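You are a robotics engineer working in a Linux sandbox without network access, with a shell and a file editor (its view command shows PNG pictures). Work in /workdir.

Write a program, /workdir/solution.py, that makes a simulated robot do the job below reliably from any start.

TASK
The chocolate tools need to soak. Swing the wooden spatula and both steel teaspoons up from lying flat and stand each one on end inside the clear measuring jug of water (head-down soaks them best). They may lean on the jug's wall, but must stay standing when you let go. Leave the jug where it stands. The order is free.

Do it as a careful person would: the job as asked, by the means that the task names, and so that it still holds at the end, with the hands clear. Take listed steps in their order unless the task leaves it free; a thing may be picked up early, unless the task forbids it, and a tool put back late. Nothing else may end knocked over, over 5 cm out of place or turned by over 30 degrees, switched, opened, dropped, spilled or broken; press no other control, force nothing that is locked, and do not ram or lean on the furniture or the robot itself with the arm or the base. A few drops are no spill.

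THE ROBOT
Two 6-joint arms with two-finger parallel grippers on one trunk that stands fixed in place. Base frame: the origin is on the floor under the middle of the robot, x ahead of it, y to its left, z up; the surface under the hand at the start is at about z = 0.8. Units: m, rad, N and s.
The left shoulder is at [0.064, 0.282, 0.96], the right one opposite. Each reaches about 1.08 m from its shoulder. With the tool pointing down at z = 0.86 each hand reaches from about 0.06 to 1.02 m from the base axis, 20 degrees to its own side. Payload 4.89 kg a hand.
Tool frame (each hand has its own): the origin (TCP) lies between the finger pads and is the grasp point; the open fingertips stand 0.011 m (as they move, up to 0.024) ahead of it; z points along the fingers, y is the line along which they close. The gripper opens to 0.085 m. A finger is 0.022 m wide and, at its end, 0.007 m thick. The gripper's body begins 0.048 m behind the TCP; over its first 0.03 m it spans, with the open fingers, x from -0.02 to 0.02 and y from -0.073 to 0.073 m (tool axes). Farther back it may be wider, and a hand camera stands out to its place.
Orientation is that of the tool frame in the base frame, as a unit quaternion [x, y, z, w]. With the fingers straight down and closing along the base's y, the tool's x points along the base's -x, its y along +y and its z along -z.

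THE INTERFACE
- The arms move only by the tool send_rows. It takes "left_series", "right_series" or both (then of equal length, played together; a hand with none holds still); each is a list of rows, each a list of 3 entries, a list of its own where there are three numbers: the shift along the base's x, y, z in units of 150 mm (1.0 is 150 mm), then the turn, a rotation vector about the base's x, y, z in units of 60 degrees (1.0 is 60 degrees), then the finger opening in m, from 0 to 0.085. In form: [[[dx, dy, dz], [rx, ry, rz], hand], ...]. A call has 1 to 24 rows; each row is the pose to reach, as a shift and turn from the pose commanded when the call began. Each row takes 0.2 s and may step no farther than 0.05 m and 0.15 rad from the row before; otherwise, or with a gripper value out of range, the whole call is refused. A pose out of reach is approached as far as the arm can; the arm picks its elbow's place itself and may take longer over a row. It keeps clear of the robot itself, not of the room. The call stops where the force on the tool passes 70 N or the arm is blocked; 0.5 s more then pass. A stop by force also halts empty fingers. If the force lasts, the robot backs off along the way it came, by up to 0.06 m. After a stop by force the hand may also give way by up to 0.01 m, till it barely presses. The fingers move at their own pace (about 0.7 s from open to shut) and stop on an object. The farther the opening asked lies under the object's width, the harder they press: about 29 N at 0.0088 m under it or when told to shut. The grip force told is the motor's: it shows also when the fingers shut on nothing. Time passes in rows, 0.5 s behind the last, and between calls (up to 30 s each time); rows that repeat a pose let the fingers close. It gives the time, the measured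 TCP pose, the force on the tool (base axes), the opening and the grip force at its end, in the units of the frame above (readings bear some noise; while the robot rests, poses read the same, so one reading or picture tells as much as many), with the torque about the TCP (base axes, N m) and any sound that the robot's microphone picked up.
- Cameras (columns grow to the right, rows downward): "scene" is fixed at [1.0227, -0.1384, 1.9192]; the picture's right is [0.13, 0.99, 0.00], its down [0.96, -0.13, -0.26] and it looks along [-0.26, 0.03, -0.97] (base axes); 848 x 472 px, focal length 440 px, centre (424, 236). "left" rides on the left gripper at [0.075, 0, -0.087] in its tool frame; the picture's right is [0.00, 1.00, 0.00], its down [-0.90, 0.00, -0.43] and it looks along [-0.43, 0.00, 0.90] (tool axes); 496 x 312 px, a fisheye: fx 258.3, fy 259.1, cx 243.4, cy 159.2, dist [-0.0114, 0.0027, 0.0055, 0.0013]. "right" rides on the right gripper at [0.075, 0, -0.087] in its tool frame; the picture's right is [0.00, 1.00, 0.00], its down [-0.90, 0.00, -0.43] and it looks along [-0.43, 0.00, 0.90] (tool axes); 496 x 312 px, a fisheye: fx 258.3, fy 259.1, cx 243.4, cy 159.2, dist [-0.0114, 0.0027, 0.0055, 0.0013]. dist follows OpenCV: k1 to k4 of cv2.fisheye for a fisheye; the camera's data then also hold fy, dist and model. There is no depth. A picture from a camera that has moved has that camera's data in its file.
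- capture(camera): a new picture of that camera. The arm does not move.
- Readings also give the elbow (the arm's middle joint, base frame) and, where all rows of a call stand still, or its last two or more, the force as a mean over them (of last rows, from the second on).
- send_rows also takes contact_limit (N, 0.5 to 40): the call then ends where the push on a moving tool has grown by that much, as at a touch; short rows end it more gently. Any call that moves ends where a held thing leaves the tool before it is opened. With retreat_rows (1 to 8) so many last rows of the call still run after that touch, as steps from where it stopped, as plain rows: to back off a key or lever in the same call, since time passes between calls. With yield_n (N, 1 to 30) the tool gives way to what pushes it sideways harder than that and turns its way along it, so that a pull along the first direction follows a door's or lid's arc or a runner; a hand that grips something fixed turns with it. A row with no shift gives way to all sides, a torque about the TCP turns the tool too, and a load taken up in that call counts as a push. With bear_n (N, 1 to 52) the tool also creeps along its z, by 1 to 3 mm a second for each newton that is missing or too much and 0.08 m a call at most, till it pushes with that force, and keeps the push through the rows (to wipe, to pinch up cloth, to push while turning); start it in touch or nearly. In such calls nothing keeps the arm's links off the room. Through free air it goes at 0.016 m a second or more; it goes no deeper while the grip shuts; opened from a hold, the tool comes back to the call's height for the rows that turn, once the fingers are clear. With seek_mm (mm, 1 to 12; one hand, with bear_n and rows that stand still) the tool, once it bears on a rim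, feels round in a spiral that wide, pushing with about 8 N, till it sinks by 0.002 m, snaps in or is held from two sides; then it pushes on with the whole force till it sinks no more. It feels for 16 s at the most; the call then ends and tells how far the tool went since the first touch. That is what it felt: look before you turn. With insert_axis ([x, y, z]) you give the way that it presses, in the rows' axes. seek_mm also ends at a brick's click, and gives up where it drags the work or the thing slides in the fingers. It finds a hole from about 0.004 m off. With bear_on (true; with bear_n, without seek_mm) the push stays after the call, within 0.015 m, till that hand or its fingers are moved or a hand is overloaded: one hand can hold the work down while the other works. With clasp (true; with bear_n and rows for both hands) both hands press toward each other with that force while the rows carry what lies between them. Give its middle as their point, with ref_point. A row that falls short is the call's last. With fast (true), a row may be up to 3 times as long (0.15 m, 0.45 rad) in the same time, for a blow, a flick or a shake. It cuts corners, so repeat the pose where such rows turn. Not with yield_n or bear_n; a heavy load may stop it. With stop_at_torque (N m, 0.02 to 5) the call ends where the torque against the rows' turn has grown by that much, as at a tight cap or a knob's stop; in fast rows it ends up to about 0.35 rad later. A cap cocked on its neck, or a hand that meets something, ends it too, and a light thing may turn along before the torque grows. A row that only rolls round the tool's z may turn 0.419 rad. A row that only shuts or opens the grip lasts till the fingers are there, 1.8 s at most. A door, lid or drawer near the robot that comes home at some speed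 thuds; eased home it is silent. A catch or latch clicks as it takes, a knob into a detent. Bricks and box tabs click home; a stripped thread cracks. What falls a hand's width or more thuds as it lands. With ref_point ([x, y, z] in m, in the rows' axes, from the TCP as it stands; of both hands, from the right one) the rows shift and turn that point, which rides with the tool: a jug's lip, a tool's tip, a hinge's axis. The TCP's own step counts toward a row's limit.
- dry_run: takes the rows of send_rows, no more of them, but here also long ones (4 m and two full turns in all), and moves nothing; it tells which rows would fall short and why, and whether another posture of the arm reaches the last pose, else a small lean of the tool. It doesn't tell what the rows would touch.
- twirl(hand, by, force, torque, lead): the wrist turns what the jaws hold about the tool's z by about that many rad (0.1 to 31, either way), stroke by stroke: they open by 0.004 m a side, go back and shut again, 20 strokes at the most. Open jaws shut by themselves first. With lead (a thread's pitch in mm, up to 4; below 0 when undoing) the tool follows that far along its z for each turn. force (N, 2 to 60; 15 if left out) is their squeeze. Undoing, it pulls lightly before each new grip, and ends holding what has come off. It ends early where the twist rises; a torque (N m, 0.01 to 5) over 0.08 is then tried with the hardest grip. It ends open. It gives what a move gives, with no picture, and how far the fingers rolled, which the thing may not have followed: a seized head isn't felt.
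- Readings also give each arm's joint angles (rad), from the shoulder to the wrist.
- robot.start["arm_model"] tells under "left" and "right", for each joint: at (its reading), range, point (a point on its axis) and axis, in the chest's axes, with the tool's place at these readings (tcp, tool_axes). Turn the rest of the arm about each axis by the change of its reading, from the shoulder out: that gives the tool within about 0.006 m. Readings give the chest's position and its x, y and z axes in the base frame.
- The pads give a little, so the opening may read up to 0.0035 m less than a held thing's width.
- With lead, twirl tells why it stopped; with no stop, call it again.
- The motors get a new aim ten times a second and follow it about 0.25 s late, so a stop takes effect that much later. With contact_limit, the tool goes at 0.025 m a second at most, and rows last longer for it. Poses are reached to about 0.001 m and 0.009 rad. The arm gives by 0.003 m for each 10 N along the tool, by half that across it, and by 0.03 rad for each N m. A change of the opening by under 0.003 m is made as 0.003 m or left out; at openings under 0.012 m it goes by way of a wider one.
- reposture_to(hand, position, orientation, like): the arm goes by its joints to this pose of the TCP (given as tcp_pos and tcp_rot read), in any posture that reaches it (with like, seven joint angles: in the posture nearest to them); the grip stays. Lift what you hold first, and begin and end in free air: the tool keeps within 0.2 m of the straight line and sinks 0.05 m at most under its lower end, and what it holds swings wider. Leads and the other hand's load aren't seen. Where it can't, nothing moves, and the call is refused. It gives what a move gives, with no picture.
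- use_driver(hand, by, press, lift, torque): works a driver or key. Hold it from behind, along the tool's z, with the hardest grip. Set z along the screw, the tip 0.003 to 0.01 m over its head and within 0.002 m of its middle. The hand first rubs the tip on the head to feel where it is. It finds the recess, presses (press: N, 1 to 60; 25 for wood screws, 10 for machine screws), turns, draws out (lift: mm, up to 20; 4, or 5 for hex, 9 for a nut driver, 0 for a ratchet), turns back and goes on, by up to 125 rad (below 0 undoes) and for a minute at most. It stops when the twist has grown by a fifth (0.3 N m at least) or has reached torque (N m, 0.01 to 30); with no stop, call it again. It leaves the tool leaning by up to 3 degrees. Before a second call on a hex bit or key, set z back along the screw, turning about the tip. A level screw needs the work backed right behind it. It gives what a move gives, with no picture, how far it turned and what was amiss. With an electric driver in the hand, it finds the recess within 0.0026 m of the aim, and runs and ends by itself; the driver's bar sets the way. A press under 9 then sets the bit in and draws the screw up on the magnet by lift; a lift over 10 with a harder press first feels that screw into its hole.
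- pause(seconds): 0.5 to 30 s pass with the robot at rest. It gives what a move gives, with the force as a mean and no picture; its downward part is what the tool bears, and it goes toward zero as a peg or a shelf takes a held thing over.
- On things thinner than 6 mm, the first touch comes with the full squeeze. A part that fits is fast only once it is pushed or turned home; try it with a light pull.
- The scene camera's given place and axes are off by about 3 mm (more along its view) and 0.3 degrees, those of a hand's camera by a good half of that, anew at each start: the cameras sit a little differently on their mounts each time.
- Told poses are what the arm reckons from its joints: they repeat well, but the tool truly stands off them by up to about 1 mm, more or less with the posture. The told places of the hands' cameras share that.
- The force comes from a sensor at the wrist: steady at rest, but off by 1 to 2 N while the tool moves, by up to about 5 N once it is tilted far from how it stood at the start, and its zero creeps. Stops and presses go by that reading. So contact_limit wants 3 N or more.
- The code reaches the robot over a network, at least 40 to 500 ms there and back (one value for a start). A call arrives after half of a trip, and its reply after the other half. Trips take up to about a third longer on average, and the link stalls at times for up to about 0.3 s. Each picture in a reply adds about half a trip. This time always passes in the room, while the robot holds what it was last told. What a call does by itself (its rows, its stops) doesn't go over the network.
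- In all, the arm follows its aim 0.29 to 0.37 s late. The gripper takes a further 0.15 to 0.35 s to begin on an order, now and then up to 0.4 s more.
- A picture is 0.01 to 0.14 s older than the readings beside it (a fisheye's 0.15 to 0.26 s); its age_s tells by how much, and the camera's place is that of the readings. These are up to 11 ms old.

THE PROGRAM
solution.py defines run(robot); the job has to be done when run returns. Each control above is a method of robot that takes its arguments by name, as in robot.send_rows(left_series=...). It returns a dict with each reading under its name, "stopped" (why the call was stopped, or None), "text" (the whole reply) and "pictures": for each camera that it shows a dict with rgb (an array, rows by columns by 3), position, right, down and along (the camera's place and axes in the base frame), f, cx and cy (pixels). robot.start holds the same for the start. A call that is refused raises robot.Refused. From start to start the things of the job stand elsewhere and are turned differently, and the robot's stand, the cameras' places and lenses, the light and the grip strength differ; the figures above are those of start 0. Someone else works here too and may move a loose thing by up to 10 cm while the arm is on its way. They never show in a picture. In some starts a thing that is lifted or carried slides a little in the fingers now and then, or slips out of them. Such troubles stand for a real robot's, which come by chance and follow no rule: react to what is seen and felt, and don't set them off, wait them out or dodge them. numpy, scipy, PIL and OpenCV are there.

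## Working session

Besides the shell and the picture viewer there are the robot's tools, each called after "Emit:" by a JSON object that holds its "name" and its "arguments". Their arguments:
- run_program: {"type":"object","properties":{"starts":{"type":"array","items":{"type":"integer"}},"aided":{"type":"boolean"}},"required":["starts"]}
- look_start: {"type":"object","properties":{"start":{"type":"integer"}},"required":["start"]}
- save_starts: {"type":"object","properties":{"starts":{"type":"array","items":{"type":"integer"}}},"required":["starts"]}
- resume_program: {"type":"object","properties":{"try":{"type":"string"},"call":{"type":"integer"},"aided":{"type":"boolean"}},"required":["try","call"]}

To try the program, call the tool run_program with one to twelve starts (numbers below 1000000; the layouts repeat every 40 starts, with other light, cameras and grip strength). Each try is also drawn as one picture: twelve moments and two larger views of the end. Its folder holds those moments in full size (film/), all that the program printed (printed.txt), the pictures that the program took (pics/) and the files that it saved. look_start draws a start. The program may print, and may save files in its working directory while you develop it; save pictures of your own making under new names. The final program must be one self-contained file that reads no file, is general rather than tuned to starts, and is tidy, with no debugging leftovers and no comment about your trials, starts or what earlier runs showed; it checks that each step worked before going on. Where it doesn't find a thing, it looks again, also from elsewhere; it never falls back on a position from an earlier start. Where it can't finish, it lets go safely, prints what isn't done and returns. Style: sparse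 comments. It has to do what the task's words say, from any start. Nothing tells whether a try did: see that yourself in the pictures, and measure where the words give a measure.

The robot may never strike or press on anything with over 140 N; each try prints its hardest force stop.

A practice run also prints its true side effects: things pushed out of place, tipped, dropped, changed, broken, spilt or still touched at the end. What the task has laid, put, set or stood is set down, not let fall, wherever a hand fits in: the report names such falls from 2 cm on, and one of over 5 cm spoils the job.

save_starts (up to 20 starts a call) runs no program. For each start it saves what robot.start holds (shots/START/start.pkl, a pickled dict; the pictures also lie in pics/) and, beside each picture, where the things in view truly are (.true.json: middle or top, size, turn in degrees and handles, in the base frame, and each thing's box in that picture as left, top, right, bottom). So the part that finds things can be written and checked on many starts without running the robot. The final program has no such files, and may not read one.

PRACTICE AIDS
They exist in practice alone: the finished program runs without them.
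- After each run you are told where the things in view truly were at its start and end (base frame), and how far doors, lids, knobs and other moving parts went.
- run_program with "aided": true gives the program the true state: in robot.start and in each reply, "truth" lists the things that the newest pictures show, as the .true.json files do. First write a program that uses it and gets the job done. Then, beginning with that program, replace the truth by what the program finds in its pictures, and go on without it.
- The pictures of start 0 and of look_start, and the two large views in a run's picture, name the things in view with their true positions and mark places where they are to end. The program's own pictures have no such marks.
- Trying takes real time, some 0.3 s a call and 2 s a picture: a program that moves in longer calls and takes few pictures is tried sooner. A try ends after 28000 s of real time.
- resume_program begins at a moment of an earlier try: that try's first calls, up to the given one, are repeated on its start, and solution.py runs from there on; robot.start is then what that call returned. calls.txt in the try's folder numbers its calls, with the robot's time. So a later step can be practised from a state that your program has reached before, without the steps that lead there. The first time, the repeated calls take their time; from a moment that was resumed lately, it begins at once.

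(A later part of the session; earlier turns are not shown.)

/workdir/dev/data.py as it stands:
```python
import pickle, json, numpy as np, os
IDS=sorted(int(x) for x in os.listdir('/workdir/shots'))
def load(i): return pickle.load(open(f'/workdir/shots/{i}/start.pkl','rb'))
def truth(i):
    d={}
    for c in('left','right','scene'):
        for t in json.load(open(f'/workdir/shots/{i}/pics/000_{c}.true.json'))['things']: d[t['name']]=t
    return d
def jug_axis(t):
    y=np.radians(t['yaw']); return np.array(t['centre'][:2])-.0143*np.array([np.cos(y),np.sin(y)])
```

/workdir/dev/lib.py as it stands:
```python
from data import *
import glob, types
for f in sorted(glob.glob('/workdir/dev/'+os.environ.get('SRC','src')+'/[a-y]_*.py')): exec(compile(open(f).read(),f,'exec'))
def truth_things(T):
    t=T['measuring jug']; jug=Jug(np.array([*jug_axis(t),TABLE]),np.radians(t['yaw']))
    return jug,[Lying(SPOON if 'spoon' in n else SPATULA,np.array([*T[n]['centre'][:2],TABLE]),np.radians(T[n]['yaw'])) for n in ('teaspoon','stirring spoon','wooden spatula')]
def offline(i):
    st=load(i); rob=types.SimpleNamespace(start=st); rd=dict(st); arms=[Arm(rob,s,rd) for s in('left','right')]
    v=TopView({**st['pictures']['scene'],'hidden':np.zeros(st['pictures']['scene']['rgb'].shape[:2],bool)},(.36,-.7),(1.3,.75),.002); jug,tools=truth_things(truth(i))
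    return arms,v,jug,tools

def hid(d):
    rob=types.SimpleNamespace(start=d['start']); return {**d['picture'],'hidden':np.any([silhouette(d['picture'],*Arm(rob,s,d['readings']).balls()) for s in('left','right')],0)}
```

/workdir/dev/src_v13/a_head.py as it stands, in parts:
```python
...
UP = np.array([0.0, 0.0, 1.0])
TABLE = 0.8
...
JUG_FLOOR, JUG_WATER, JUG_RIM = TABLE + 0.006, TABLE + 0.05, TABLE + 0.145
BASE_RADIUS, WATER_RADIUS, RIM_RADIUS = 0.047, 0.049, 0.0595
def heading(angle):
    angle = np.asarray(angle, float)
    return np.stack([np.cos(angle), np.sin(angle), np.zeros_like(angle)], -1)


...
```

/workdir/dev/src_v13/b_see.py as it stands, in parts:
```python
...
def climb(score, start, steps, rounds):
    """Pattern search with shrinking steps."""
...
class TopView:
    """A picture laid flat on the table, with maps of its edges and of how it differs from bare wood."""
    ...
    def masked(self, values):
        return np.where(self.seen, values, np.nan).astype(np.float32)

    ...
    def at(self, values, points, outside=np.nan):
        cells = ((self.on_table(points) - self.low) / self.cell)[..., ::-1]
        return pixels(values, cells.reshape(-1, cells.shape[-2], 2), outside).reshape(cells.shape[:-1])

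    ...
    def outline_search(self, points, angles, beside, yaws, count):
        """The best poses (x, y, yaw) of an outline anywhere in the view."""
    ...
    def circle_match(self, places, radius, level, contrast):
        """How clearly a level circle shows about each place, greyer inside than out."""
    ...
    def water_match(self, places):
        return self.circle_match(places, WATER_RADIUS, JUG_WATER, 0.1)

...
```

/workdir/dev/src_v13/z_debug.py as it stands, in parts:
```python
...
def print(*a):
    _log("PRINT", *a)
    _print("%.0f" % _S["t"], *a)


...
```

```bash
cd /workdir/dev; cat > t64.py <<'E'
from lib import *
import json,sys
from PIL import Image
def pic(d,name):
    p=json.load(open(f'{d}/pics/{name}.json')); p['rgb']=np.array(Image.open(f'{d}/pics/{name}.png').convert('RGB')); p['hidden']=np.zeros(p['rgb'].shape[:2],bool); p['position']=np.array(p['position']); return p
def jugs(self,n=6):
    def score(places):
        water, rim = self.water_match(places), self.circle_match(places, RIM_RADIUS, JUG_RIM, 0.05)
        return 0.4 * water + 0.2 * rim + 0.4 * np.minimum(water, rim)
    angles = np.linspace(0, 2 * np.pi, 90, endpoint=False)
    edge = heading(angles) * WATER_RADIUS + (JUG_WATER - TABLE) * UP
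    places = self.outline_search(edge, angles + np.pi / 2, edge - 0.025 * heading(angles), [0], 40)[:, :2]
    out=[climb(score, place, (0.006, 0.006), 5) for place in places[np.argsort(-score(places))[:n]]]
    return [(p.round(3).tolist(),round(float(v),2),round(float(self.water_match(p[None])[0]),2),round(float(self.circle_match(p[None], RIM_RADIUS, JUG_RIM, 0.05)[0]),2)) for p,v in sorted(out,key=lambda o:-o[1])]
if __name__=='__main__':
    d='/workdir/runs/044_start406'
    names=sorted((f[:-4] for f in os.listdir(d+'/pics') if f.endswith('png')),key=lambda s:int(s.split('_')[0]))
    for nm in names[3:30]:
        p=pic(d,nm)
        if 'scene' in nm: v=TopView(p,(.36,-.7),(1.3,.75),.002)
        else:
            c=p['position']+np.array(p['along'])*(p['position'][2]-.8)/-p['along'][2]; v=TopView(p,c-.25,c+.25,.001)
        print(nm,p['position'].round(2),jugs(v,3))
    ims=[Image.open(f'{d}/pics/{n}.png').convert('RGB') for n in names[3:16]]
    M=Image.new('RGB',(496*3,472+312*3)); M.paste(ims[0],(0,0))
    for i,im in enumerate([i for i in ims if i.size[0]<500][:9]): M.paste(im,(i%3*496,472+i//3*312))
    M.save('z.png')
E
export OMP_NUM_THREADS=1 OPENBLAS_NUM_THREADS=1; python t64.py
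```

```text
002_scene [1.02 0.17 1.9 ] [([0.939, 0.318], 0.49, 0.39, 0.89), ([0.639, -0.183], 0.35, 0.55, 0.21), ([0.879, 0.327], 0.27, 0.29, 0.27)]
009_left [0.75 0.34 1.19] [([0.879, 0.343], 0.31, 0.33, 0.3), ([1.09, 0.403], 0.19, 0.26, 0.15), ([0.88, 0.44], 0.13, 0.12, 0.16)]
013_left [0.77 0.4  1.21] [([0.88, 0.341], 0.33, 0.39, 0.29), ([0.83, 0.343], 0.18, 0.27, 0.12), ([0.927, 0.342], 0.16, 0.39, 0.0)]
022_right [ 0.88 -0.19  0.96] [([1.171, -0.273], 0.09, 0.22, 0.0), ([1.017, -0.192], 0.07, 0.17, 0.0), ([0.998, -0.115], 0.06, 0.16, 0.0)]
059_left [ 0.73 -0.24  1.03] [([0.641, -0.316], 0.34, 0.55, 0.2), ([0.617, -0.265], 0.1, 0.2, 0.03), ([0.842, -0.236], 0.09, 0.23, 0.0)]
079_left [0.76 0.26 1.17] [([0.876, 0.327], 0.2, 0.2, 0.2), ([1.094, 0.278], 0.13, 0.25, 0.04), ([1.086, 0.392], 0.11, 0.26, 0.01)]
083_left [0.8  0.23 1.17] [([0.881, 0.326], 0.19, 0.24, 0.15), ([0.903, 0.289], 0.18, 0.16, 0.25), ([1.097, 0.353], 0.14, 0.21, 0.1)]
088_left [0.74 0.38 1.17] [([0.895, 0.474], 0.19, 0.3, 0.11), ([0.953, 0.495], 0.18, 0.19, 0.17), ([0.873, 0.541], 0.16, 0.18, 0.15)]
092_left [0.76 0.42 1.17] [([0.881, 0.339], 0.19, 0.21, 0.18), ([1.09, 0.395], 0.14, 0.22, 0.1), ([0.925, 0.334], 0.12, 0.32, -0.01)]
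110_scene [1.02 0.17 1.9 ] [([0.939, 0.319], 0.5, 0.4, 0.88), ([0.643, -0.321], 0.29, 0.51, 0.15), ([0.879, 0.328], 0.28, 0.3, 0.26)]
116_left [0.75 0.34 1.2 ] [([0.875, 0.341], 0.31, 0.31, 0.31), ([1.089, 0.404], 0.18, 0.23, 0.15), ([1.036, 0.394], 0.12, 0.09, 0.27)]
120_left [0.77 0.39 1.21] [([0.88, 0.338], 0.33, 0.34, 0.32), ([0.892, 0.482], 0.17, 0.24, 0.13), ([0.828, 0.342], 0.16, 0.27, 0.09)]
125_left [ 0.73 -0.25  1.03] [([0.639, -0.321], 0.34, 0.57, 0.19), ([0.846, -0.246], 0.1, 0.22, 0.03), ([0.617, -0.214], 0.1, 0.13, 0.08)]
144_left [0.76 0.26 1.17] [([0.885, 0.33], 0.23, 0.33, 0.17), ([0.824, 0.333], 0.17, 0.25, 0.12), ([0.824, 0.333], 0.17, 0.25, 0.12)]
148_left [0.8  0.22 1.17] [([0.879, 0.324], 0.2, 0.23, 0.18), ([0.904, 0.287], 0.16, 0.15, 0.19), ([1.1, 0.355], 0.14, 0.23, 0.08)]
152_left [0.74 0.37 1.17] [([0.872, 0.538], 0.19, 0.22, 0.16), ([0.875, 0.333], 0.17, 0.17, 0.17), ([0.923, 0.532], 0.12, 0.12, 0.12)]
157_left [0.76 0.42 1.17] [([0.881, 0.339], 0.21, 0.24, 0.19), ([0.98, 0.456], 0.13, 0.12, 0.18), ([0.922, 0.536], 0.13, 0.15, 0.12)]
174_scene [1.02 0.17 1.9 ] [([0.94, 0.319], 0.49, 0.39, 0.88), ([0.64, -0.326], 0.29, 0.51, 0.15), ([0.878, 0.327], 0.28, 0.29, 0.27)]
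179_left [0.75 0.34 1.19] [([0.874, 0.338], 0.29, 0.29, 0.29), ([1.097, 0.406], 0.19, 0.19, 0.19), ([1.186, 0.406], 0.11, 0.28, 0.0)]
183_left [0.77 0.39 1.21] [([0.88, 0.338], 0.33, 0.35, 0.31), ([0.83, 0.342], 0.18, 0.3, 0.09), ([0.896, 0.481], 0.16, 0.2, 0.14)]
188_left [ 0.73 -0.25  1.03] [([0.639, -0.321], 0.34, 0.57, 0.19), ([0.845, -0.245], 0.1, 0.23, 0.01), ([0.617, -0.271], 0.1, 0.19, 0.04)]
206_left [0.76 0.26 1.17] [([0.878, 0.325], 0.23, 0.25, 0.22), ([0.824, 0.332], 0.17, 0.25, 0.12), ([0.924, 0.338], 0.16, 0.36, 0.02)]
210_left [0.74 0.3  1.17] [([0.882, 0.341], 0.22, 0.24, 0.21), ([0.928, 0.324], 0.16, 0.34, 0.03), ([1.026, 0.394], 0.12, 0.12, 0.12)]
214_left [0.74 0.37 1.17] [([0.894, 0.472], 0.19, 0.31, 0.11), ([0.872, 0.477], 0.18, 0.22, 0.15), ([0.871, 0.54], 0.17, 0.17, 0.16)]
218_left [0.76 0.42 1.17] [([0.881, 0.339], 0.22, 0.22, 0.21), ([0.874, 0.533], 0.14, 0.15, 0.14), ([1.114, 0.508], 0.12, 0.27, 0.03)]
235_scene [1.02 0.17 1.9 ] [([0.94, 0.319], 0.5, 0.4, 0.87), ([0.64, -0.325], 0.29, 0.5, 0.14), ([0.879, 0.327], 0.28, 0.29, 0.27)]
240_left [0.75 0.34 1.19] [([0.873, 0.338], 0.31, 0.31, 0.32), ([1.089, 0.4], 0.17, 0.24, 0.12), ([1.031, 0.384], 0.14, 0.12, 0.2)]
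```

View /workdir/dev/z.png

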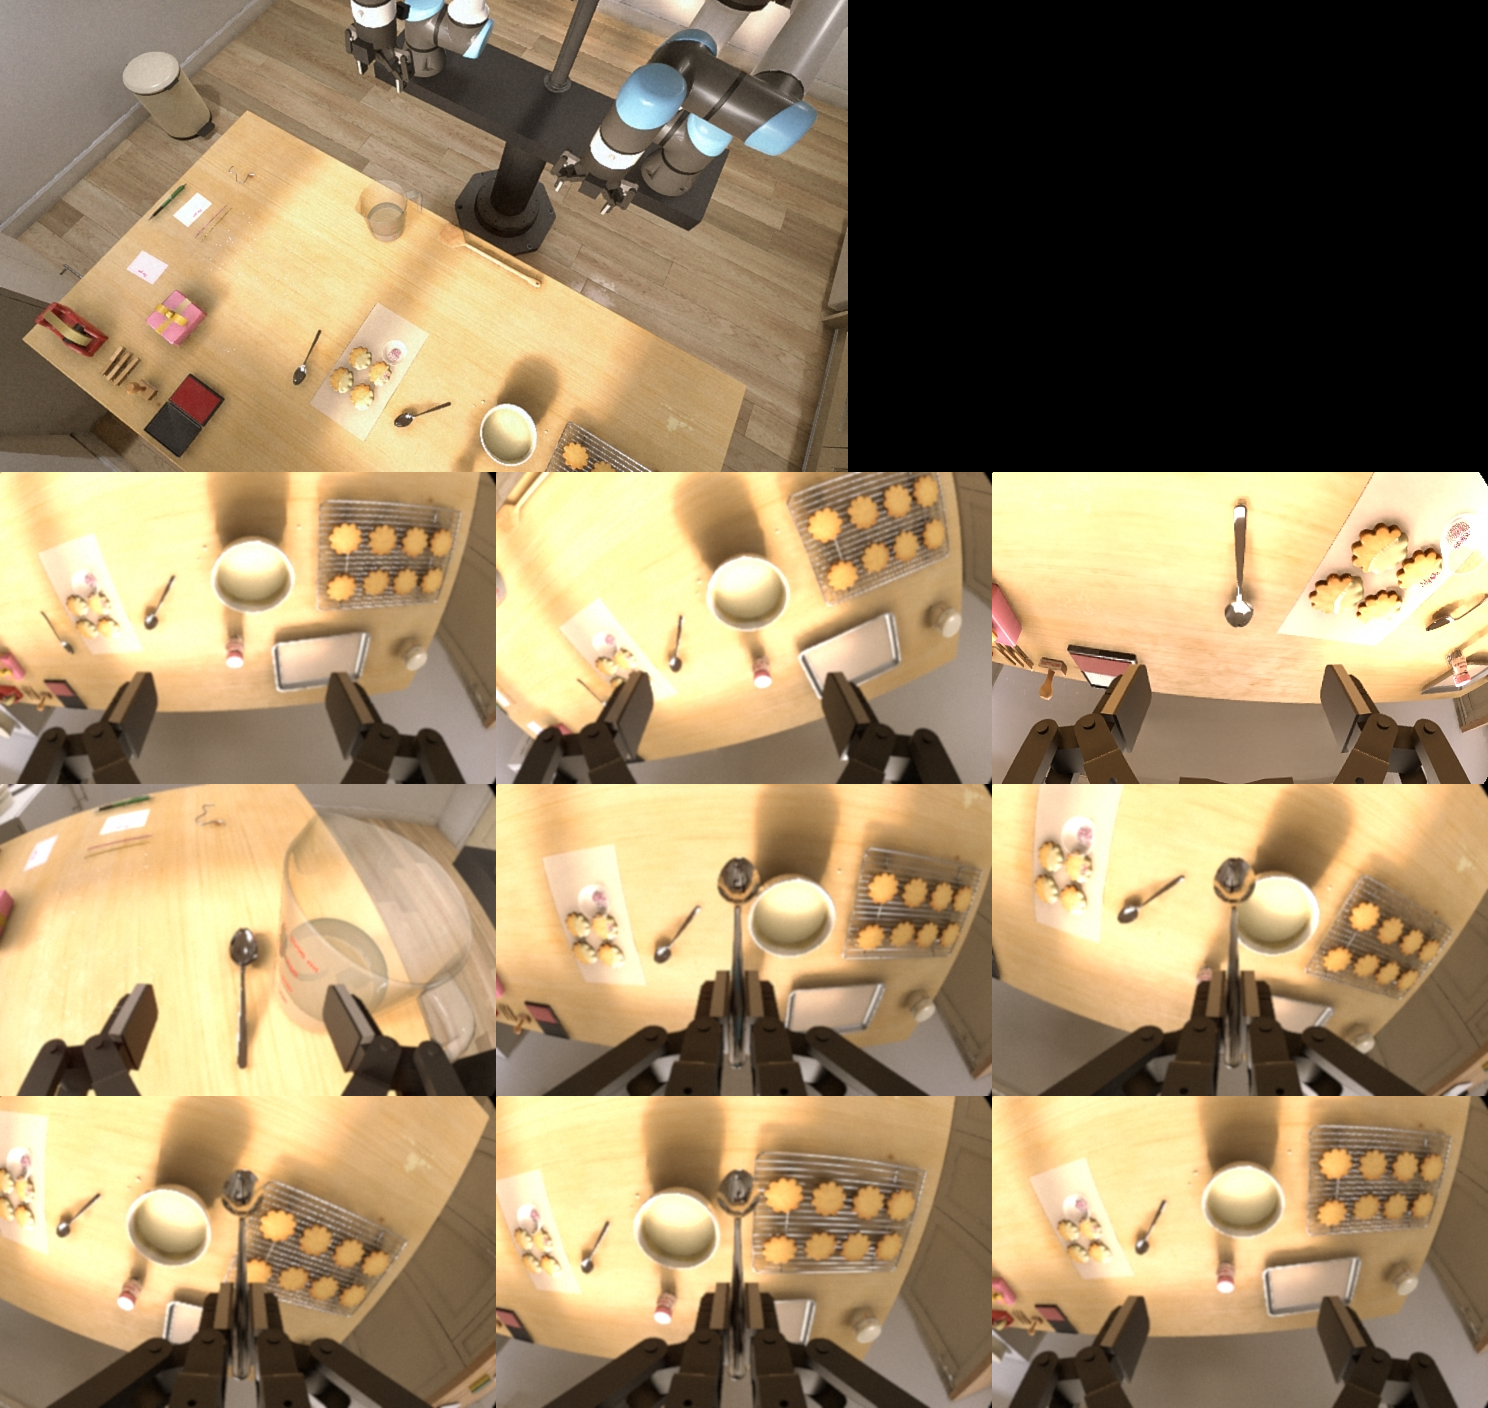

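```bash
cd /workdir; ls shots | sort -n | tr '\n' ' '; echo; ls runs/*/c0*.pkl | wc -l; cat dev/data.py; python -c "
import json;print(json.dumps(json.load(open('shots/0/pics/000_scene.true.json')))[:1500])"
```

```text
0 1 2 3 4 5 6 7 8 9 10 11 12 13 14 15 16 17 18 19 20 21 22 23 24 25 26 27 28 29 30 31 32 33 34 35 36 37 38 39 40 41 42 43 44 45 46 47 48 49 50 51 52 53 54 55 56 57 58 59 80 81 82 83 84 85 86 87 88 89 90 91 92 93 94 95 96 97 98 99 120 121 122 123 124 125 126 127 128 129 130 131 132 133 134 135 136 137 138 139 200 201 202 203 204 205 206 207 208 209 210 211 212 213 214 215 216 217 218 219 220 221 222 223 224 225 226 227 228 229 260 261 262 263 264 265 266 267 268 269 
5527
import pickle, json, numpy as np, os
IDS=sorted(int(x) for x in os.listdir('/workdir/shots'))
def load(i): return pickle.load(open(f'/workdir/shots/{i}/start.pkl','rb'))
def truth(i):
    d={}
    for c in('left','right','scene'):
        for t in json.load(open(f'/workdir/shots/{i}/pics/000_{c}.true.json'))['things']: d[t['name']]=t
    return d
def jug_axis(t):
    y=np.radians(t['yaw']); return np.array(t['centre'][:2])-.0143*np.array([np.cos(y),np.sin(y)])
{"time_s": 0.0, "things": [{"name": "stirring spoon", "centre": [1.002, 0.149, 0.807], "size": [0.14, 0.029, 0.014], "yaw": -149.0, "tilt": 0, "foot_top_z": [0.8, 0.814], "handles": [[1.019, 0.159, 0.807]], "box": [521, 305, 561, 352]}, {"name": "measuring jug", "centre": [0.713, -0.133, 0.872], "size": [0.173, 0.12, 0.145], "yaw": 130.0, "tilt": 0, "foot_top_z": [0.8, 0.945], "handles": [[0.661, -0.071, 0.88]], "box": [380, 190, 438, 254]}, {"name": "teaspoon", "centre": [1.075, -0.215, 0.807], "size": [0.14, 0.029, 0.014], "yaw": 5.0, "tilt": 0, "foot_top_z": [0.8, 0.814], "handles": [[1.056, -0.217, 0.807]], "box": [390, 350, 407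, 410]}, {"name": "wooden spatula", "centre": [0.738, 0.145, 0.806], "size": [0.297, 0.057, 0.011], "yaw": -144.0, "tilt": 0, "foot_top_z": [0.8, 0.811], "handles": [[0.788, 0.181, 0.806]], "box": [473, 181, 563, 269]}]}
```

Emit:
{"name": "save_starts", "arguments": {"starts": [406,1006,1046,1086,1126,1001,1002,1003,1004,1005,1007,1008,1009,1010,1011,1012,1013,1014,1015,1016]}}

```text
shots/406: start.pkl, pics/000_scene.true.json, pics/000_right.true.json, pics/000_left.true.json
shots/1006: start.pkl, pics/000_scene.true.json, pics/000_right.true.json, pics/000_left.true.json
shots/1046: start.pkl, pics/000_scene.true.json, pics/000_right.true.json, pics/000_left.true.json
shots/1086: start.pkl, pics/000_scene.true.json, pics/000_right.true.json, pics/000_left.true.json
shots/1126: start.pkl, pics/000_scene.true.json, pics/000_right.true.json, pics/000_left.true.json
shots/1001: start.pkl, pics/000_scene.true.json, pics/000_right.true.json, pics/000_left.true.json
shots/1002: start.pkl, pics/000_scene.true.json, pics/000_right.true.json, pics/000_left.true.json
shots/1003: start.pkl, pics/000_scene.true.json, pics/000_right.true.json, pics/000_left.true.json
shots/1004: start.pkl, pics/000_scene.true.json, pics/000_right.true.json, pics/000_left.true.json
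shots/1005: start.pkl, pics/000_scene.true.json, pics/000_right.true.json, pics/000_left.true.json
shots/1007: start.pkl, pics/000_scene.true.json, pics/000_right.true.json, pics/000_left.true.json
shots/1008: start.pkl, pics/000_scene.true.json, pics/000_right.true.json, pics/000_left.true.json
shots/1009: start.pkl, pics/000_scene.true.json, pics/000_right.true.json, pics/000_left.true.json
shots/1010: start.pkl, pics/000_scene.true.json, pics/000_right.true.json, pics/000_left.true.json
shots/1011: start.pkl, pics/000_scene.true.json, pics/000_right.true.json, pics/000_left.true.json
shots/1012: start.pkl, pics/000_scene.true.json, pics/000_right.true.json, pics/000_left.true.json
shots/1013: start.pkl, pics/000_scene.true.json, pics/000_right.true.json, pics/000_left.true.json
shots/1014: start.pkl, pics/000_scene.true.json, pics/000_right.true.json, pics/000_left.true.json
shots/1015: start.pkl, pics/000_scene.true.json, pics/000_right.true.json, pics/000_left.true.json
shots/1016: start.pkl, pics/000_scene.true.json, pics/000_right.true.json, pics/000_left.true.json
```

Emit:
{"name": "save_starts", "arguments": {"starts": [1000,1017,1018,1019,1020,1021,1022,1023,1024,1025,1026,1027,1028,1029,1030,1031,1032,1033,1034,1035]}}

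```text
shots/1000: start.pkl, pics/000_scene.true.json, pics/000_right.true.json, pics/000_left.true.json
shots/1017: start.pkl, pics/000_scene.true.json, pics/000_right.true.json, pics/000_left.true.json
shots/1018: start.pkl, pics/000_scene.true.json, pics/000_right.true.json, pics/000_left.true.json
shots/1019: start.pkl, pics/000_scene.true.json, pics/000_right.true.json, pics/000_left.true.json
shots/1020: start.pkl, pics/000_scene.true.json, pics/000_right.true.json, pics/000_left.true.json
shots/1021: start.pkl, pics/000_scene.true.json, pics/000_right.true.json, pics/000_left.true.json
shots/1022: start.pkl, pics/000_scene.true.json, pics/000_right.true.json, pics/000_left.true.json
shots/1023: start.pkl, pics/000_scene.true.json, pics/000_right.true.json, pics/000_left.true.json
shots/1024: start.pkl, pics/000_scene.true.json, pics/000_right.true.json, pics/000_left.true.json
shots/1025: start.pkl, pics/000_scene.true.json, pics/000_right.true.json, pics/000_left.true.json
shots/1026: start.pkl, pics/000_scene.true.json, pics/000_right.true.json, pics/000_left.true.json
shots/1027: start.pkl, pics/000_scene.true.json, pics/000_right.true.json, pics/000_left.true.json
shots/1028: start.pkl, pics/000_scene.true.json, pics/000_right.true.json, pics/000_left.true.json
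shots/1029: start.pkl, pics/000_scene.true.json, pics/000_right.true.json, pics/000_left.true.json
shots/1030: start.pkl, pics/000_scene.true.json, pics/000_right.true.json, pics/000_left.true.json
shots/1031: start.pkl, pics/000_scene.true.json, pics/000_right.true.json, pics/000_left.true.json
shots/1032: start.pkl, pics/000_scene.true.json, pics/000_right.true.json, pics/000_left.true.json
shots/1033: start.pkl, pics/000_scene.true.json, pics/000_right.true.json, pics/000_left.true.json
shots/1034: start.pkl, pics/000_scene.true.json, pics/000_right.true.json, pics/000_left.true.json
shots/1035: start.pkl, pics/000_scene.true.json, pics/000_right.true.json, pics/000_left.true.json
```

Emit:
{"name": "save_starts", "arguments": {"starts": [1036,1037,1038,1039,1040,1041,1042,1043,1044,1045,1047,1048,1049,1050,1051,1052,1053,1054,1055,1056]}}

```text
shots/1036: start.pkl, pics/000_scene.true.json, pics/000_right.true.json, pics/000_left.true.json
shots/1037: start.pkl, pics/000_scene.true.json, pics/000_right.true.json, pics/000_left.true.json
shots/1038: start.pkl, pics/000_scene.true.json, pics/000_right.true.json, pics/000_left.true.json
shots/1039: start.pkl, pics/000_scene.true.json, pics/000_right.true.json, pics/000_left.true.json
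shots/1040: start.pkl, pics/000_scene.true.json, pics/000_right.true.json, pics/000_left.true.json
shots/1041: start.pkl, pics/000_scene.true.json, pics/000_right.true.json, pics/000_left.true.json
shots/1042: start.pkl, pics/000_scene.true.json, pics/000_right.true.json, pics/000_left.true.json
shots/1043: start.pkl, pics/000_scene.true.json, pics/000_right.true.json, pics/000_left.true.json
shots/1044: start.pkl, pics/000_scene.true.json, pics/000_right.true.json, pics/000_left.true.json
shots/1045: start.pkl, pics/000_scene.true.json, pics/000_right.true.json, pics/000_left.true.json
shots/1047: start.pkl, pics/000_scene.true.json, pics/000_right.true.json, pics/000_left.true.json
shots/1048: start.pkl, pics/000_scene.true.json, pics/000_right.true.json, pics/000_left.true.json
shots/1049: start.pkl, pics/000_scene.true.json, pics/000_right.true.json, pics/000_left.true.json
shots/1050: start.pkl, pics/000_scene.true.json, pics/000_right.true.json, pics/000_left.true.json
shots/1051: start.pkl, pics/000_scene.true.json, pics/000_right.true.json, pics/000_left.true.json
shots/1052: start.pkl, pics/000_scene.true.json, pics/000_right.true.json, pics/000_left.true.json
shots/1053: start.pkl, pics/000_scene.true.json, pics/000_right.true.json, pics/000_left.true.json
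shots/1054: start.pkl, pics/000_scene.true.json, pics/000_right.true.json, pics/000_left.true.json
shots/1055: start.pkl, pics/000_scene.true.json, pics/000_right.true.json, pics/000_left.true.json
shots/1056: start.pkl, pics/000_scene.true.json, pics/000_right.true.json, pics/000_left.true.json
```

Emit:
{"name": "save_starts", "arguments": {"starts": [1057,1058,1059,1060,1061,1062,1063,1064,1065,1066,1067,1068,1069,1070,1071,1072,1073,1074,1075,1076]}}

```text
shots/1057: start.pkl, pics/000_scene.true.json, pics/000_right.true.json, pics/000_left.true.json
shots/1058: start.pkl, pics/000_scene.true.json, pics/000_right.true.json, pics/000_left.true.json
shots/1059: start.pkl, pics/000_scene.true.json, pics/000_right.true.json, pics/000_left.true.json
shots/1060: start.pkl, pics/000_scene.true.json, pics/000_right.true.json, pics/000_left.true.json
shots/1061: start.pkl, pics/000_scene.true.json, pics/000_right.true.json, pics/000_left.true.json
shots/1062: start.pkl, pics/000_scene.true.json, pics/000_right.true.json, pics/000_left.true.json
shots/1063: start.pkl, pics/000_scene.true.json, pics/000_right.true.json, pics/000_left.true.json
shots/1064: start.pkl, pics/000_scene.true.json, pics/000_right.true.json, pics/000_left.true.json
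shots/1065: start.pkl, pics/000_scene.true.json, pics/000_right.true.json, pics/000_left.true.json
shots/1066: start.pkl, pics/000_scene.true.json, pics/000_right.true.json, pics/000_left.true.json
shots/1067: start.pkl, pics/000_scene.true.json, pics/000_right.true.json, pics/000_left.true.json
shots/1068: start.pkl, pics/000_scene.true.json, pics/000_right.true.json, pics/000_left.true.json
shots/1069: start.pkl, pics/000_scene.true.json, pics/000_right.true.json, pics/000_left.true.json
shots/1070: start.pkl, pics/000_scene.true.json, pics/000_right.true.json, pics/000_left.true.json
shots/1071: start.pkl, pics/000_scene.true.json, pics/000_right.true.json, pics/000_left.true.json
shots/1072: start.pkl, pics/000_scene.true.json, pics/000_right.true.json, pics/000_left.true.json
shots/1073: start.pkl, pics/000_scene.true.json, pics/000_right.true.json, pics/000_left.true.json
shots/1074: start.pkl, pics/000_scene.true.json, pics/000_right.true.json, pics/000_left.true.json
shots/1075: start.pkl, pics/000_scene.true.json, pics/000_right.true.json, pics/000_left.true.json
shots/1076: start.pkl, pics/000_scene.true.json, pics/000_right.true.json, pics/000_left.true.json
```

Emit:
{"name": "save_starts", "arguments": {"starts": [1077,1078,1079,1080,1081,1082,1083,1084,1085,1087,1088,1089,1090,1091,1092,1093,1094,1095,1096,1097]}}

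```text
shots/1077: start.pkl, pics/000_scene.true.json, pics/000_right.true.json, pics/000_left.true.json
shots/1078: start.pkl, pics/000_scene.true.json, pics/000_right.true.json, pics/000_left.true.json
shots/1079: start.pkl, pics/000_scene.true.json, pics/000_right.true.json, pics/000_left.true.json
shots/1080: start.pkl, pics/000_scene.true.json, pics/000_right.true.json, pics/000_left.true.json
shots/1081: start.pkl, pics/000_scene.true.json, pics/000_right.true.json, pics/000_left.true.json
shots/1082: start.pkl, pics/000_scene.true.json, pics/000_right.true.json, pics/000_left.true.json
shots/1083: start.pkl, pics/000_scene.true.json, pics/000_right.true.json, pics/000_left.true.json
shots/1084: start.pkl, pics/000_scene.true.json, pics/000_right.true.json, pics/000_left.true.json
shots/1085: start.pkl, pics/000_scene.true.json, pics/000_right.true.json, pics/000_left.true.json
shots/1087: start.pkl, pics/000_scene.true.json, pics/000_right.true.json, pics/000_left.true.json
shots/1088: start.pkl, pics/000_scene.true.json, pics/000_right.true.json, pics/000_left.true.json
shots/1089: start.pkl, pics/000_scene.true.json, pics/000_right.true.json, pics/000_left.true.json
shots/1090: start.pkl, pics/000_scene.true.json, pics/000_right.true.json, pics/000_left.true.json
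shots/1091: start.pkl, pics/000_scene.true.json, pics/000_right.true.json, pics/000_left.true.json
shots/1092: start.pkl, pics/000_scene.true.json, pics/000_right.true.json, pics/000_left.true.json
shots/1093: start.pkl, pics/000_scene.true.json, pics/000_right.true.json, pics/000_left.true.json
shots/1094: start.pkl, pics/000_scene.true.json, pics/000_right.true.json, pics/000_left.true.json
shots/1095: start.pkl, pics/000_scene.true.json, pics/000_right.true.json, pics/000_left.true.json
shots/1096: start.pkl, pics/000_scene.true.json, pics/000_right.true.json, pics/000_left.true.json
shots/1097: start.pkl, pics/000_scene.true.json, pics/000_right.true.json, pics/000_left.true.json
```

Emit:
{"name": "save_starts", "arguments": {"starts": [1098,1099,1100,1101,1102,1103,1104,1105,1106,1107,1108,1109,1110,1111,1112,1113,1114,1115,1116,1117]}}

```text
shots/1098: start.pkl, pics/000_scene.true.json, pics/000_right.true.json, pics/000_left.true.json
shots/1099: start.pkl, pics/000_scene.true.json, pics/000_right.true.json, pics/000_left.true.json
shots/1100: start.pkl, pics/000_scene.true.json, pics/000_right.true.json, pics/000_left.true.json
shots/1101: start.pkl, pics/000_scene.true.json, pics/000_right.true.json, pics/000_left.true.json
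shots/1102: start.pkl, pics/000_scene.true.json, pics/000_right.true.json, pics/000_left.true.json
shots/1103: start.pkl, pics/000_scene.true.json, pics/000_right.true.json, pics/000_left.true.json
shots/1104: start.pkl, pics/000_scene.true.json, pics/000_right.true.json, pics/000_left.true.json
shots/1105: start.pkl, pics/000_scene.true.json, pics/000_right.true.json, pics/000_left.true.json
shots/1106: start.pkl, pics/000_scene.true.json, pics/000_right.true.json, pics/000_left.true.json
shots/1107: start.pkl, pics/000_scene.true.json, pics/000_right.true.json, pics/000_left.true.json
shots/1108: start.pkl, pics/000_scene.true.json, pics/000_right.true.json, pics/000_left.true.json
shots/1109: start.pkl, pics/000_scene.true.json, pics/000_right.true.json, pics/000_left.true.json
shots/1110: start.pkl, pics/000_scene.true.json, pics/000_right.true.json, pics/000_left.true.json
shots/1111: start.pkl, pics/000_scene.true.json, pics/000_right.true.json, pics/000_left.true.json
shots/1112: start.pkl, pics/000_scene.true.json, pics/000_right.true.json, pics/000_left.true.json
shots/1113: start.pkl, pics/000_scene.true.json, pics/000_right.true.json, pics/000_left.true.json
shots/1114: start.pkl, pics/000_scene.true.json, pics/000_right.true.json, pics/000_left.true.json
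shots/1115: start.pkl, pics/000_scene.true.json, pics/000_right.true.json, pics/000_left.true.json
shots/1116: start.pkl, pics/000_scene.true.json, pics/000_right.true.json, pics/000_left.true.json
shots/1117: start.pkl, pics/000_scene.true.json, pics/000_right.true.json, pics/000_left.true.json
```

```bash
cd /workdir/dev; cat > t65.py <<'E'
# features of jug candidates in scene pictures and close views
from lib import *
import sys,re
ANG=np.linspace(0,2*np.pi,90,endpoint=False)
def cands(v,n=8):
    def score(places):
        water, rim = v.water_match(places), v.circle_match(places, RIM_RADIUS, JUG_RIM, 0.05)
        return 0.4 * water + 0.2 * rim + 0.4 * np.minimum(water, rim)
    edge = heading(ANG) * WATER_RADIUS + (JUG_WATER - TABLE) * UP
    places = v.outline_search(edge, ANG + np.pi / 2, edge - 0.025 * heading(ANG), [0], 40)[:, :2]
    out=[]
    for p,s in sorted((climb(score, place, (0.006, 0.006), 5) for place in places[np.argsort(-score(places))[:n]]),key=lambda o:-o[1]):
        if all(np.linalg.norm(p-q['p'])>.01 for q in out):
            ring=lambda r,z: np.array([*p,z])+r*heading(ANG)
            col=lambda pts: np.array([v.at(v.masked(c),pts[None])[0] for c in v.colour])
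            rings={('w',r):col(ring(r,JUG_WATER)) for r in (.01,.02,.03,.04,.045,.054,.06,.075,.09)}
            rings.update({('r',r):col(ring(r,JUG_RIM)) for r in (.04,.05,.055,.058,.064,.07,.085)})
            out.append(dict(p=p,s=s,water=v.water_match(p[None])[0],rim=v.circle_match(p[None], RIM_RADIUS, JUG_RIM, 0.05)[0],rings=rings,
               wood=np.median(v.colour[:,v.seen],1)))
    return out
def scene_views(part):
    for i in IDS[part::2]:
        st=load(i); p={**st['pictures']['scene']}; p['hidden']=np.zeros(p['rgb'].shape[:2],bool)
        try: p=hid(dict(start=st,picture=p,readings=st))
        except Exception as e: pass
        yield str(i),TopView(p,(.36,-.7),(1.3,.75),.002),jug_axis(truth(i)['measuring jug'])
if __name__=='__main__':
    R=[]
    for nm,v,t in scene_views(int(sys.argv[1])):
        C=cands(v)
        for c in C: c['ok']=np.linalg.norm(c['p']-t)<.015
        R.append((nm,C))
    pickle.dump(R,open(f'js{sys.argv[1]}.pkl','wb'))
E
export OMP_NUM_THREADS=1 OPENBLAS_NUM_THREADS=1; time (python t65.py 0 & python t65.py 1; wait)
```

```text
real	1m5.249s
user	2m2.859s
sys	0m1.326s
```

```bash
cd /workdir/dev; cat > t66.py <<'E'
import pickle,numpy as np,warnings; warnings.simplefilter('ignore')
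R=pickle.load(open('js0.pkl','rb'))+pickle.load(open('js1.pkl','rb'))
print(len(R))
def feats(c):
    g=c['rings']; inner=np.nanmedian(np.hstack([g['w',r] for r in (.02,.03,.04)]),1); out=np.nanmedian(np.hstack([g['w',r] for r in (.06,.075,.09)]),1)
    rim=np.nanmedian(g['r',.055]-g['r',.064],1)
    return np.r_[inner-out,inner-c['wood'],rim]
rows=[]
for nm,C in R:
    t=[c for c in C if c['ok']]; f=[c for c in C if not c['ok']]
    rows.append(((t[0]['s'] if t else 0)-f[0]['s'],nm,t[0] if t else None,f[0]))
np.set_printoptions(precision=2,suppress=True,linewidth=200)
for m,nm,t,f in sorted(rows,key=lambda r:r[0])[:22]:
    print(nm,'%.2f'%m,'T',t and ('%.2f w%.2f r%.2f'%(t['s'],t['water'],t['rim']),feats(t)),'\n        F',f['p'],'%.2f w%.2f r%.2f'%(f['s'],f['water'],f['rim']),feats(f))
T=np.array([np.r_[r[2]['s'],r[2]['water'],r[2]['rim'],feats(r[2])] for r in rows if r[2]])
F=np.array([np.r_[c['s'],c['water'],c['rim'],feats(c)] for nm,C in R for c in C if not c['ok'] and c['s']>.22])
print(len(F))
for X in (T,F): print(np.nanpercentile(X,[0,1,5,50,95,99,100],axis=0))
E
python t66.py
```

```text
260
406 -0.50 T None 
        F [0.94 0.32] 0.50 w0.40 r0.88 [-0.07 -0.1  -0.07 -0.03 -0.04 -0.06  0.3  -0.4  -0.1 ]
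1085 -0.02 T ('0.42 w0.56 r0.32', array([-0.21, -0.03, -0.03, -0.23,  0.04, -0.01, -0.1 ,  0.03,  0.05], dtype=float32)) 
        F [1.01 0.33] 0.44 w0.35 r0.81 [ 0.28 -0.39 -0.04  0.26 -0.36 -0.07  0.09 -0.23  0.02]
1086 0.03 T ('0.33 w0.46 r0.25', array([-0.25, -0.09, -0.  , -0.25, -0.1 , -0.02, -0.01, -0.  ,  0.  ], dtype=float32)) 
        F [0.91 0.34] 0.30 w0.41 r0.23 [ 0.28 -0.22 -0.11  0.19 -0.23 -0.11 -0.    0.   -0.  ]
1027 0.07 T ('0.44 w0.50 r0.41', array([-0.14, -0.14, -0.04, -0.09, -0.09, -0.03, -0.05, -0.02, -0.  ], dtype=float32)) 
        F [0.92 0.35] 0.37 w0.31 r0.61 [ 0.34 -0.15 -0.07  0.09 -0.1  -0.08  0.02 -0.19 -0.04]
1023 0.09 T ('0.54 w0.63 r0.48', array([-0.1 , -0.13, -0.03, -0.42, -0.01, -0.04, -0.07, -0.01, -0.01], dtype=float32)) 
        F [1.   0.33] 0.45 w0.33 r0.92 [ 0.25 -0.13 -0.08  0.2  -0.1  -0.08  0.45 -0.34 -0.07]
1002 0.13 T ('0.48 w0.59 r0.41', array([-0.07, -0.18, -0.05, -0.18, -0.07, -0.03,  0.  , -0.06, -0.01], dtype=float32)) 
        F [0.98 0.32] 0.35 w0.32 r0.50 [ 0.24 -0.2  -0.12  0.22 -0.13 -0.11  0.27 -0.35 -0.09]
1093 0.13 T ('0.42 w0.51 r0.35', array([-0.16, -0.02,  0.02, -0.07,  0.  ,  0.  , -0.06, -0.02,  0.01], dtype=float32)) 
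        F [ 1.17 -0.49] 0.28 w0.28 r0.28 [-0.09 -0.18  0.3  -0.05 -0.16  0.33 -0.03 -0.02  0.03]
263 0.15 T ('0.47 w0.58 r0.39', array([-0.12, -0.13, -0.04, -0.32, -0.07, -0.04, -0.01, -0.04, -0.01], dtype=float32)) 
        F [ 1.17 -0.43] 0.32 w0.29 r0.45 [-0.13 -0.14  0.27 -0.17 -0.14  0.28 -0.05 -0.04  0.05]
213 0.15 T ('0.52 w0.63 r0.44', array([-0.16, -0.12, -0.04, -0.26, -0.08, -0.04, -0.04, -0.02, -0.01], dtype=float32)) 
        F [ 1.18 -0.48] 0.37 w0.35 r0.44 [-0.08 -0.17  0.27 -0.24 -0.11  0.29 -0.03 -0.04  0.02]
214 0.15 T ('0.47 w0.54 r0.43', array([-0.2 , -0.12, -0.05, -0.23, -0.07, -0.04, -0.09, -0.03, -0.  ], dtype=float32)) 
        F [0.92 0.28] 0.32 w0.20 r0.82 [ 0.34 -0.26 -0.17  0.31 -0.23 -0.17  0.29 -0.37 -0.13]
97 0.15 T ('0.55 w0.58 r0.54', array([-0.17, -0.13, -0.05, -0.23, -0.08, -0.05, -0.09, -0.02, -0.01], dtype=float32)) 
        F [0.96 0.34] 0.40 w0.28 r0.90 [ 0.3  -0.14 -0.09  0.28 -0.13 -0.09  0.18 -0.27 -0.08]
1092 0.17 T ('0.59 w0.65 r0.55', array([-0.14, -0.17, -0.05, -0.24, -0.17, -0.06, -0.01, -0.07, -0.02], dtype=float32)) 
        F [0.93 0.37] 0.42 w0.30 r0.89 [ 0.14 -0.09 -0.07  0.11 -0.1  -0.08  0.4  -0.26 -0.06]
261 0.18 T ('0.54 w0.61 r0.49', array([-0.13, -0.12, -0.04, -0.43, -0.01, -0.02, -0.09, -0.01, -0.01], dtype=float32)) 
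        F [ 1.12 -0.38] 0.36 w0.36 r0.38 [-0.06 -0.13  0.26 -0.06 -0.14  0.27 -0.03 -0.02  0.02]
223 0.18 T ('0.45 w0.59 r0.36', array([-0.11, -0.13, -0.04, -0.38, -0.08, -0.03, -0.02, -0.02, -0.  ], dtype=float32)) 
        F [ 1.17 -0.43] 0.27 w0.26 r0.29 [-0.2  -0.01  0.13 -0.2  -0.    0.13 -0.11  0.01  0.01]
128 0.18 T ('0.55 w0.63 r0.50', array([-0.13, -0.13, -0.05, -0.25, -0.03, -0.04, -0.02, -0.05, -0.02], dtype=float32)) 
        F [1.04 0.28] 0.37 w0.37 r0.37 [ 0.25 -0.13 -0.07  0.1  -0.05 -0.07 -0.01 -0.01 -0.02]
219 0.19 T ('0.49 w0.53 r0.46', array([-0.09,  0.01,  0.11,  0.15, -0.07, -0.02, -0.05,  0.  ,  0.04], dtype=float32)) 
        F [ 1.17 -0.43] 0.30 w0.30 r0.30 [-0.05 -0.13  0.23 -0.12 -0.03  0.27 -0.03 -0.01  0.  ]
48 0.19 T ('0.61 w0.65 r0.58', array([-0.15, -0.11, -0.04, -0.34, -0.04, -0.03, -0.1 , -0.03, -0.01], dtype=float32)) 
        F [1.02 0.27] 0.42 w0.29 r0.92 [ 0.25 -0.13 -0.08  0.11 -0.09 -0.08  0.35 -0.3  -0.04]
1110 0.19 T ('0.47 w0.57 r0.41', array([-0.12, -0.13, -0.05, -0.25, -0.08, -0.04, -0.04, -0.02, -0.01], dtype=float32)) 
        F [0.93 0.03] 0.28 w0.28 r0.29 [ 0.14 -0.2  -0.05  0.17 -0.19 -0.04  0.01 -0.03 -0.01]
17 0.19 T ('0.53 w0.61 r0.47', array([-0.14, -0.14, -0.05, -0.22, -0.12, -0.05, -0.04, -0.02, -0.01], dtype=float32)) 
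        F [0.98 0.34] 0.34 w0.28 r0.57 [ 0.28 -0.14 -0.07  0.21 -0.11 -0.07  0.37 -0.34 -0.05]
52 0.20 T ('0.56 w0.61 r0.53', array([-0.11, -0.16, -0.04, -0.38, -0.09, -0.05, -0.01, -0.04, -0.01], dtype=float32)) 
        F [0.93 0.39] 0.36 w0.36 r0.36 [ 0.23 -0.12 -0.07  0.19 -0.12 -0.08 -0.04 -0.   -0.01]
217 0.20 T ('0.52 w0.57 r0.48', array([-0.11, -0.15, -0.02, -0.02, -0.17, -0.04, -0.02, -0.03, -0.01], dtype=float32)) 
        F [0.97 0.32] 0.32 w0.29 r0.43 [ 0.28 -0.13 -0.08 -0.04 -0.06 -0.07 -0.02 -0.11 -0.02]
1100 0.21 T ('0.49 w0.49 r0.50', array([-0.08, -0.14, -0.04, -0.35, -0.07, -0.03, -0.07, -0.03, -0.02], dtype=float32)) 
        F [ 1.17 -0.38] 0.28 w0.28 r0.28 [-0.13 -0.14  0.29 -0.21 -0.13  0.3  -0.03 -0.01  0.  ]
413
[[ 0.33  0.46  0.25 -0.27 -0.23 -0.06 -0.54 -0.2  -0.07 -0.33 -0.12 -0.03]
 [ 0.42  0.51  0.31 -0.23 -0.2  -0.06 -0.51 -0.17 -0.06 -0.27 -0.1  -0.03]
 [ 0.47  0.53  0.41 -0.2  -0.18 -0.05 -0.42 -0.14 -0.06 -0.23 -0.09 -0.02]
 [ 0.63  0.63  0.65 -0.14 -0.13 -0.04 -0.27 -0.07 -0.04 -0.08 -0.04 -0.01]
 [ 0.72  0.72  0.8  -0.06 -0.07 -0.01 -0.07  0.   -0.01 -0.01  0.01  0.01]
 [ 0.75  0.74  0.84 -0.02 -0.02  0.06  0.02  0.02  0.03  0.    0.05  0.04]
 [ 0.79  0.76  0.88  0.01  0.01  0.11  0.15  0.04  0.07  0.01  0.16  0.14]]
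[[ 0.22  0.18  0.02 -0.86 -0.42 -0.2  -1.97 -0.45 -0.18 -0.61 -0.4  -0.13]
 [ 0.22  0.2   0.05 -0.77 -0.41 -0.14 -1.84 -0.4  -0.15 -0.26 -0.36 -0.09]
 [ 0.22  0.22  0.09 -0.62 -0.33 -0.11 -1.61 -0.33 -0.12 -0.12 -0.3  -0.06]
 [ 0.25  0.28  0.23  0.05 -0.14 -0.01  0.02 -0.12 -0.02 -0.   -0.02 -0.  ]
 [ 0.35  0.49  0.57  0.34  0.13  0.27  0.34  0.05  0.28  0.26  0.01  0.02]
 [ 0.43  0.52  0.89  0.39  0.18  0.31  0.44  0.16  0.33  0.52  0.04  0.07]
 [ 0.5   0.63  0.92  0.48  0.22  0.84  0.52  0.21  0.86  0.7   0.09  0.19]]
```

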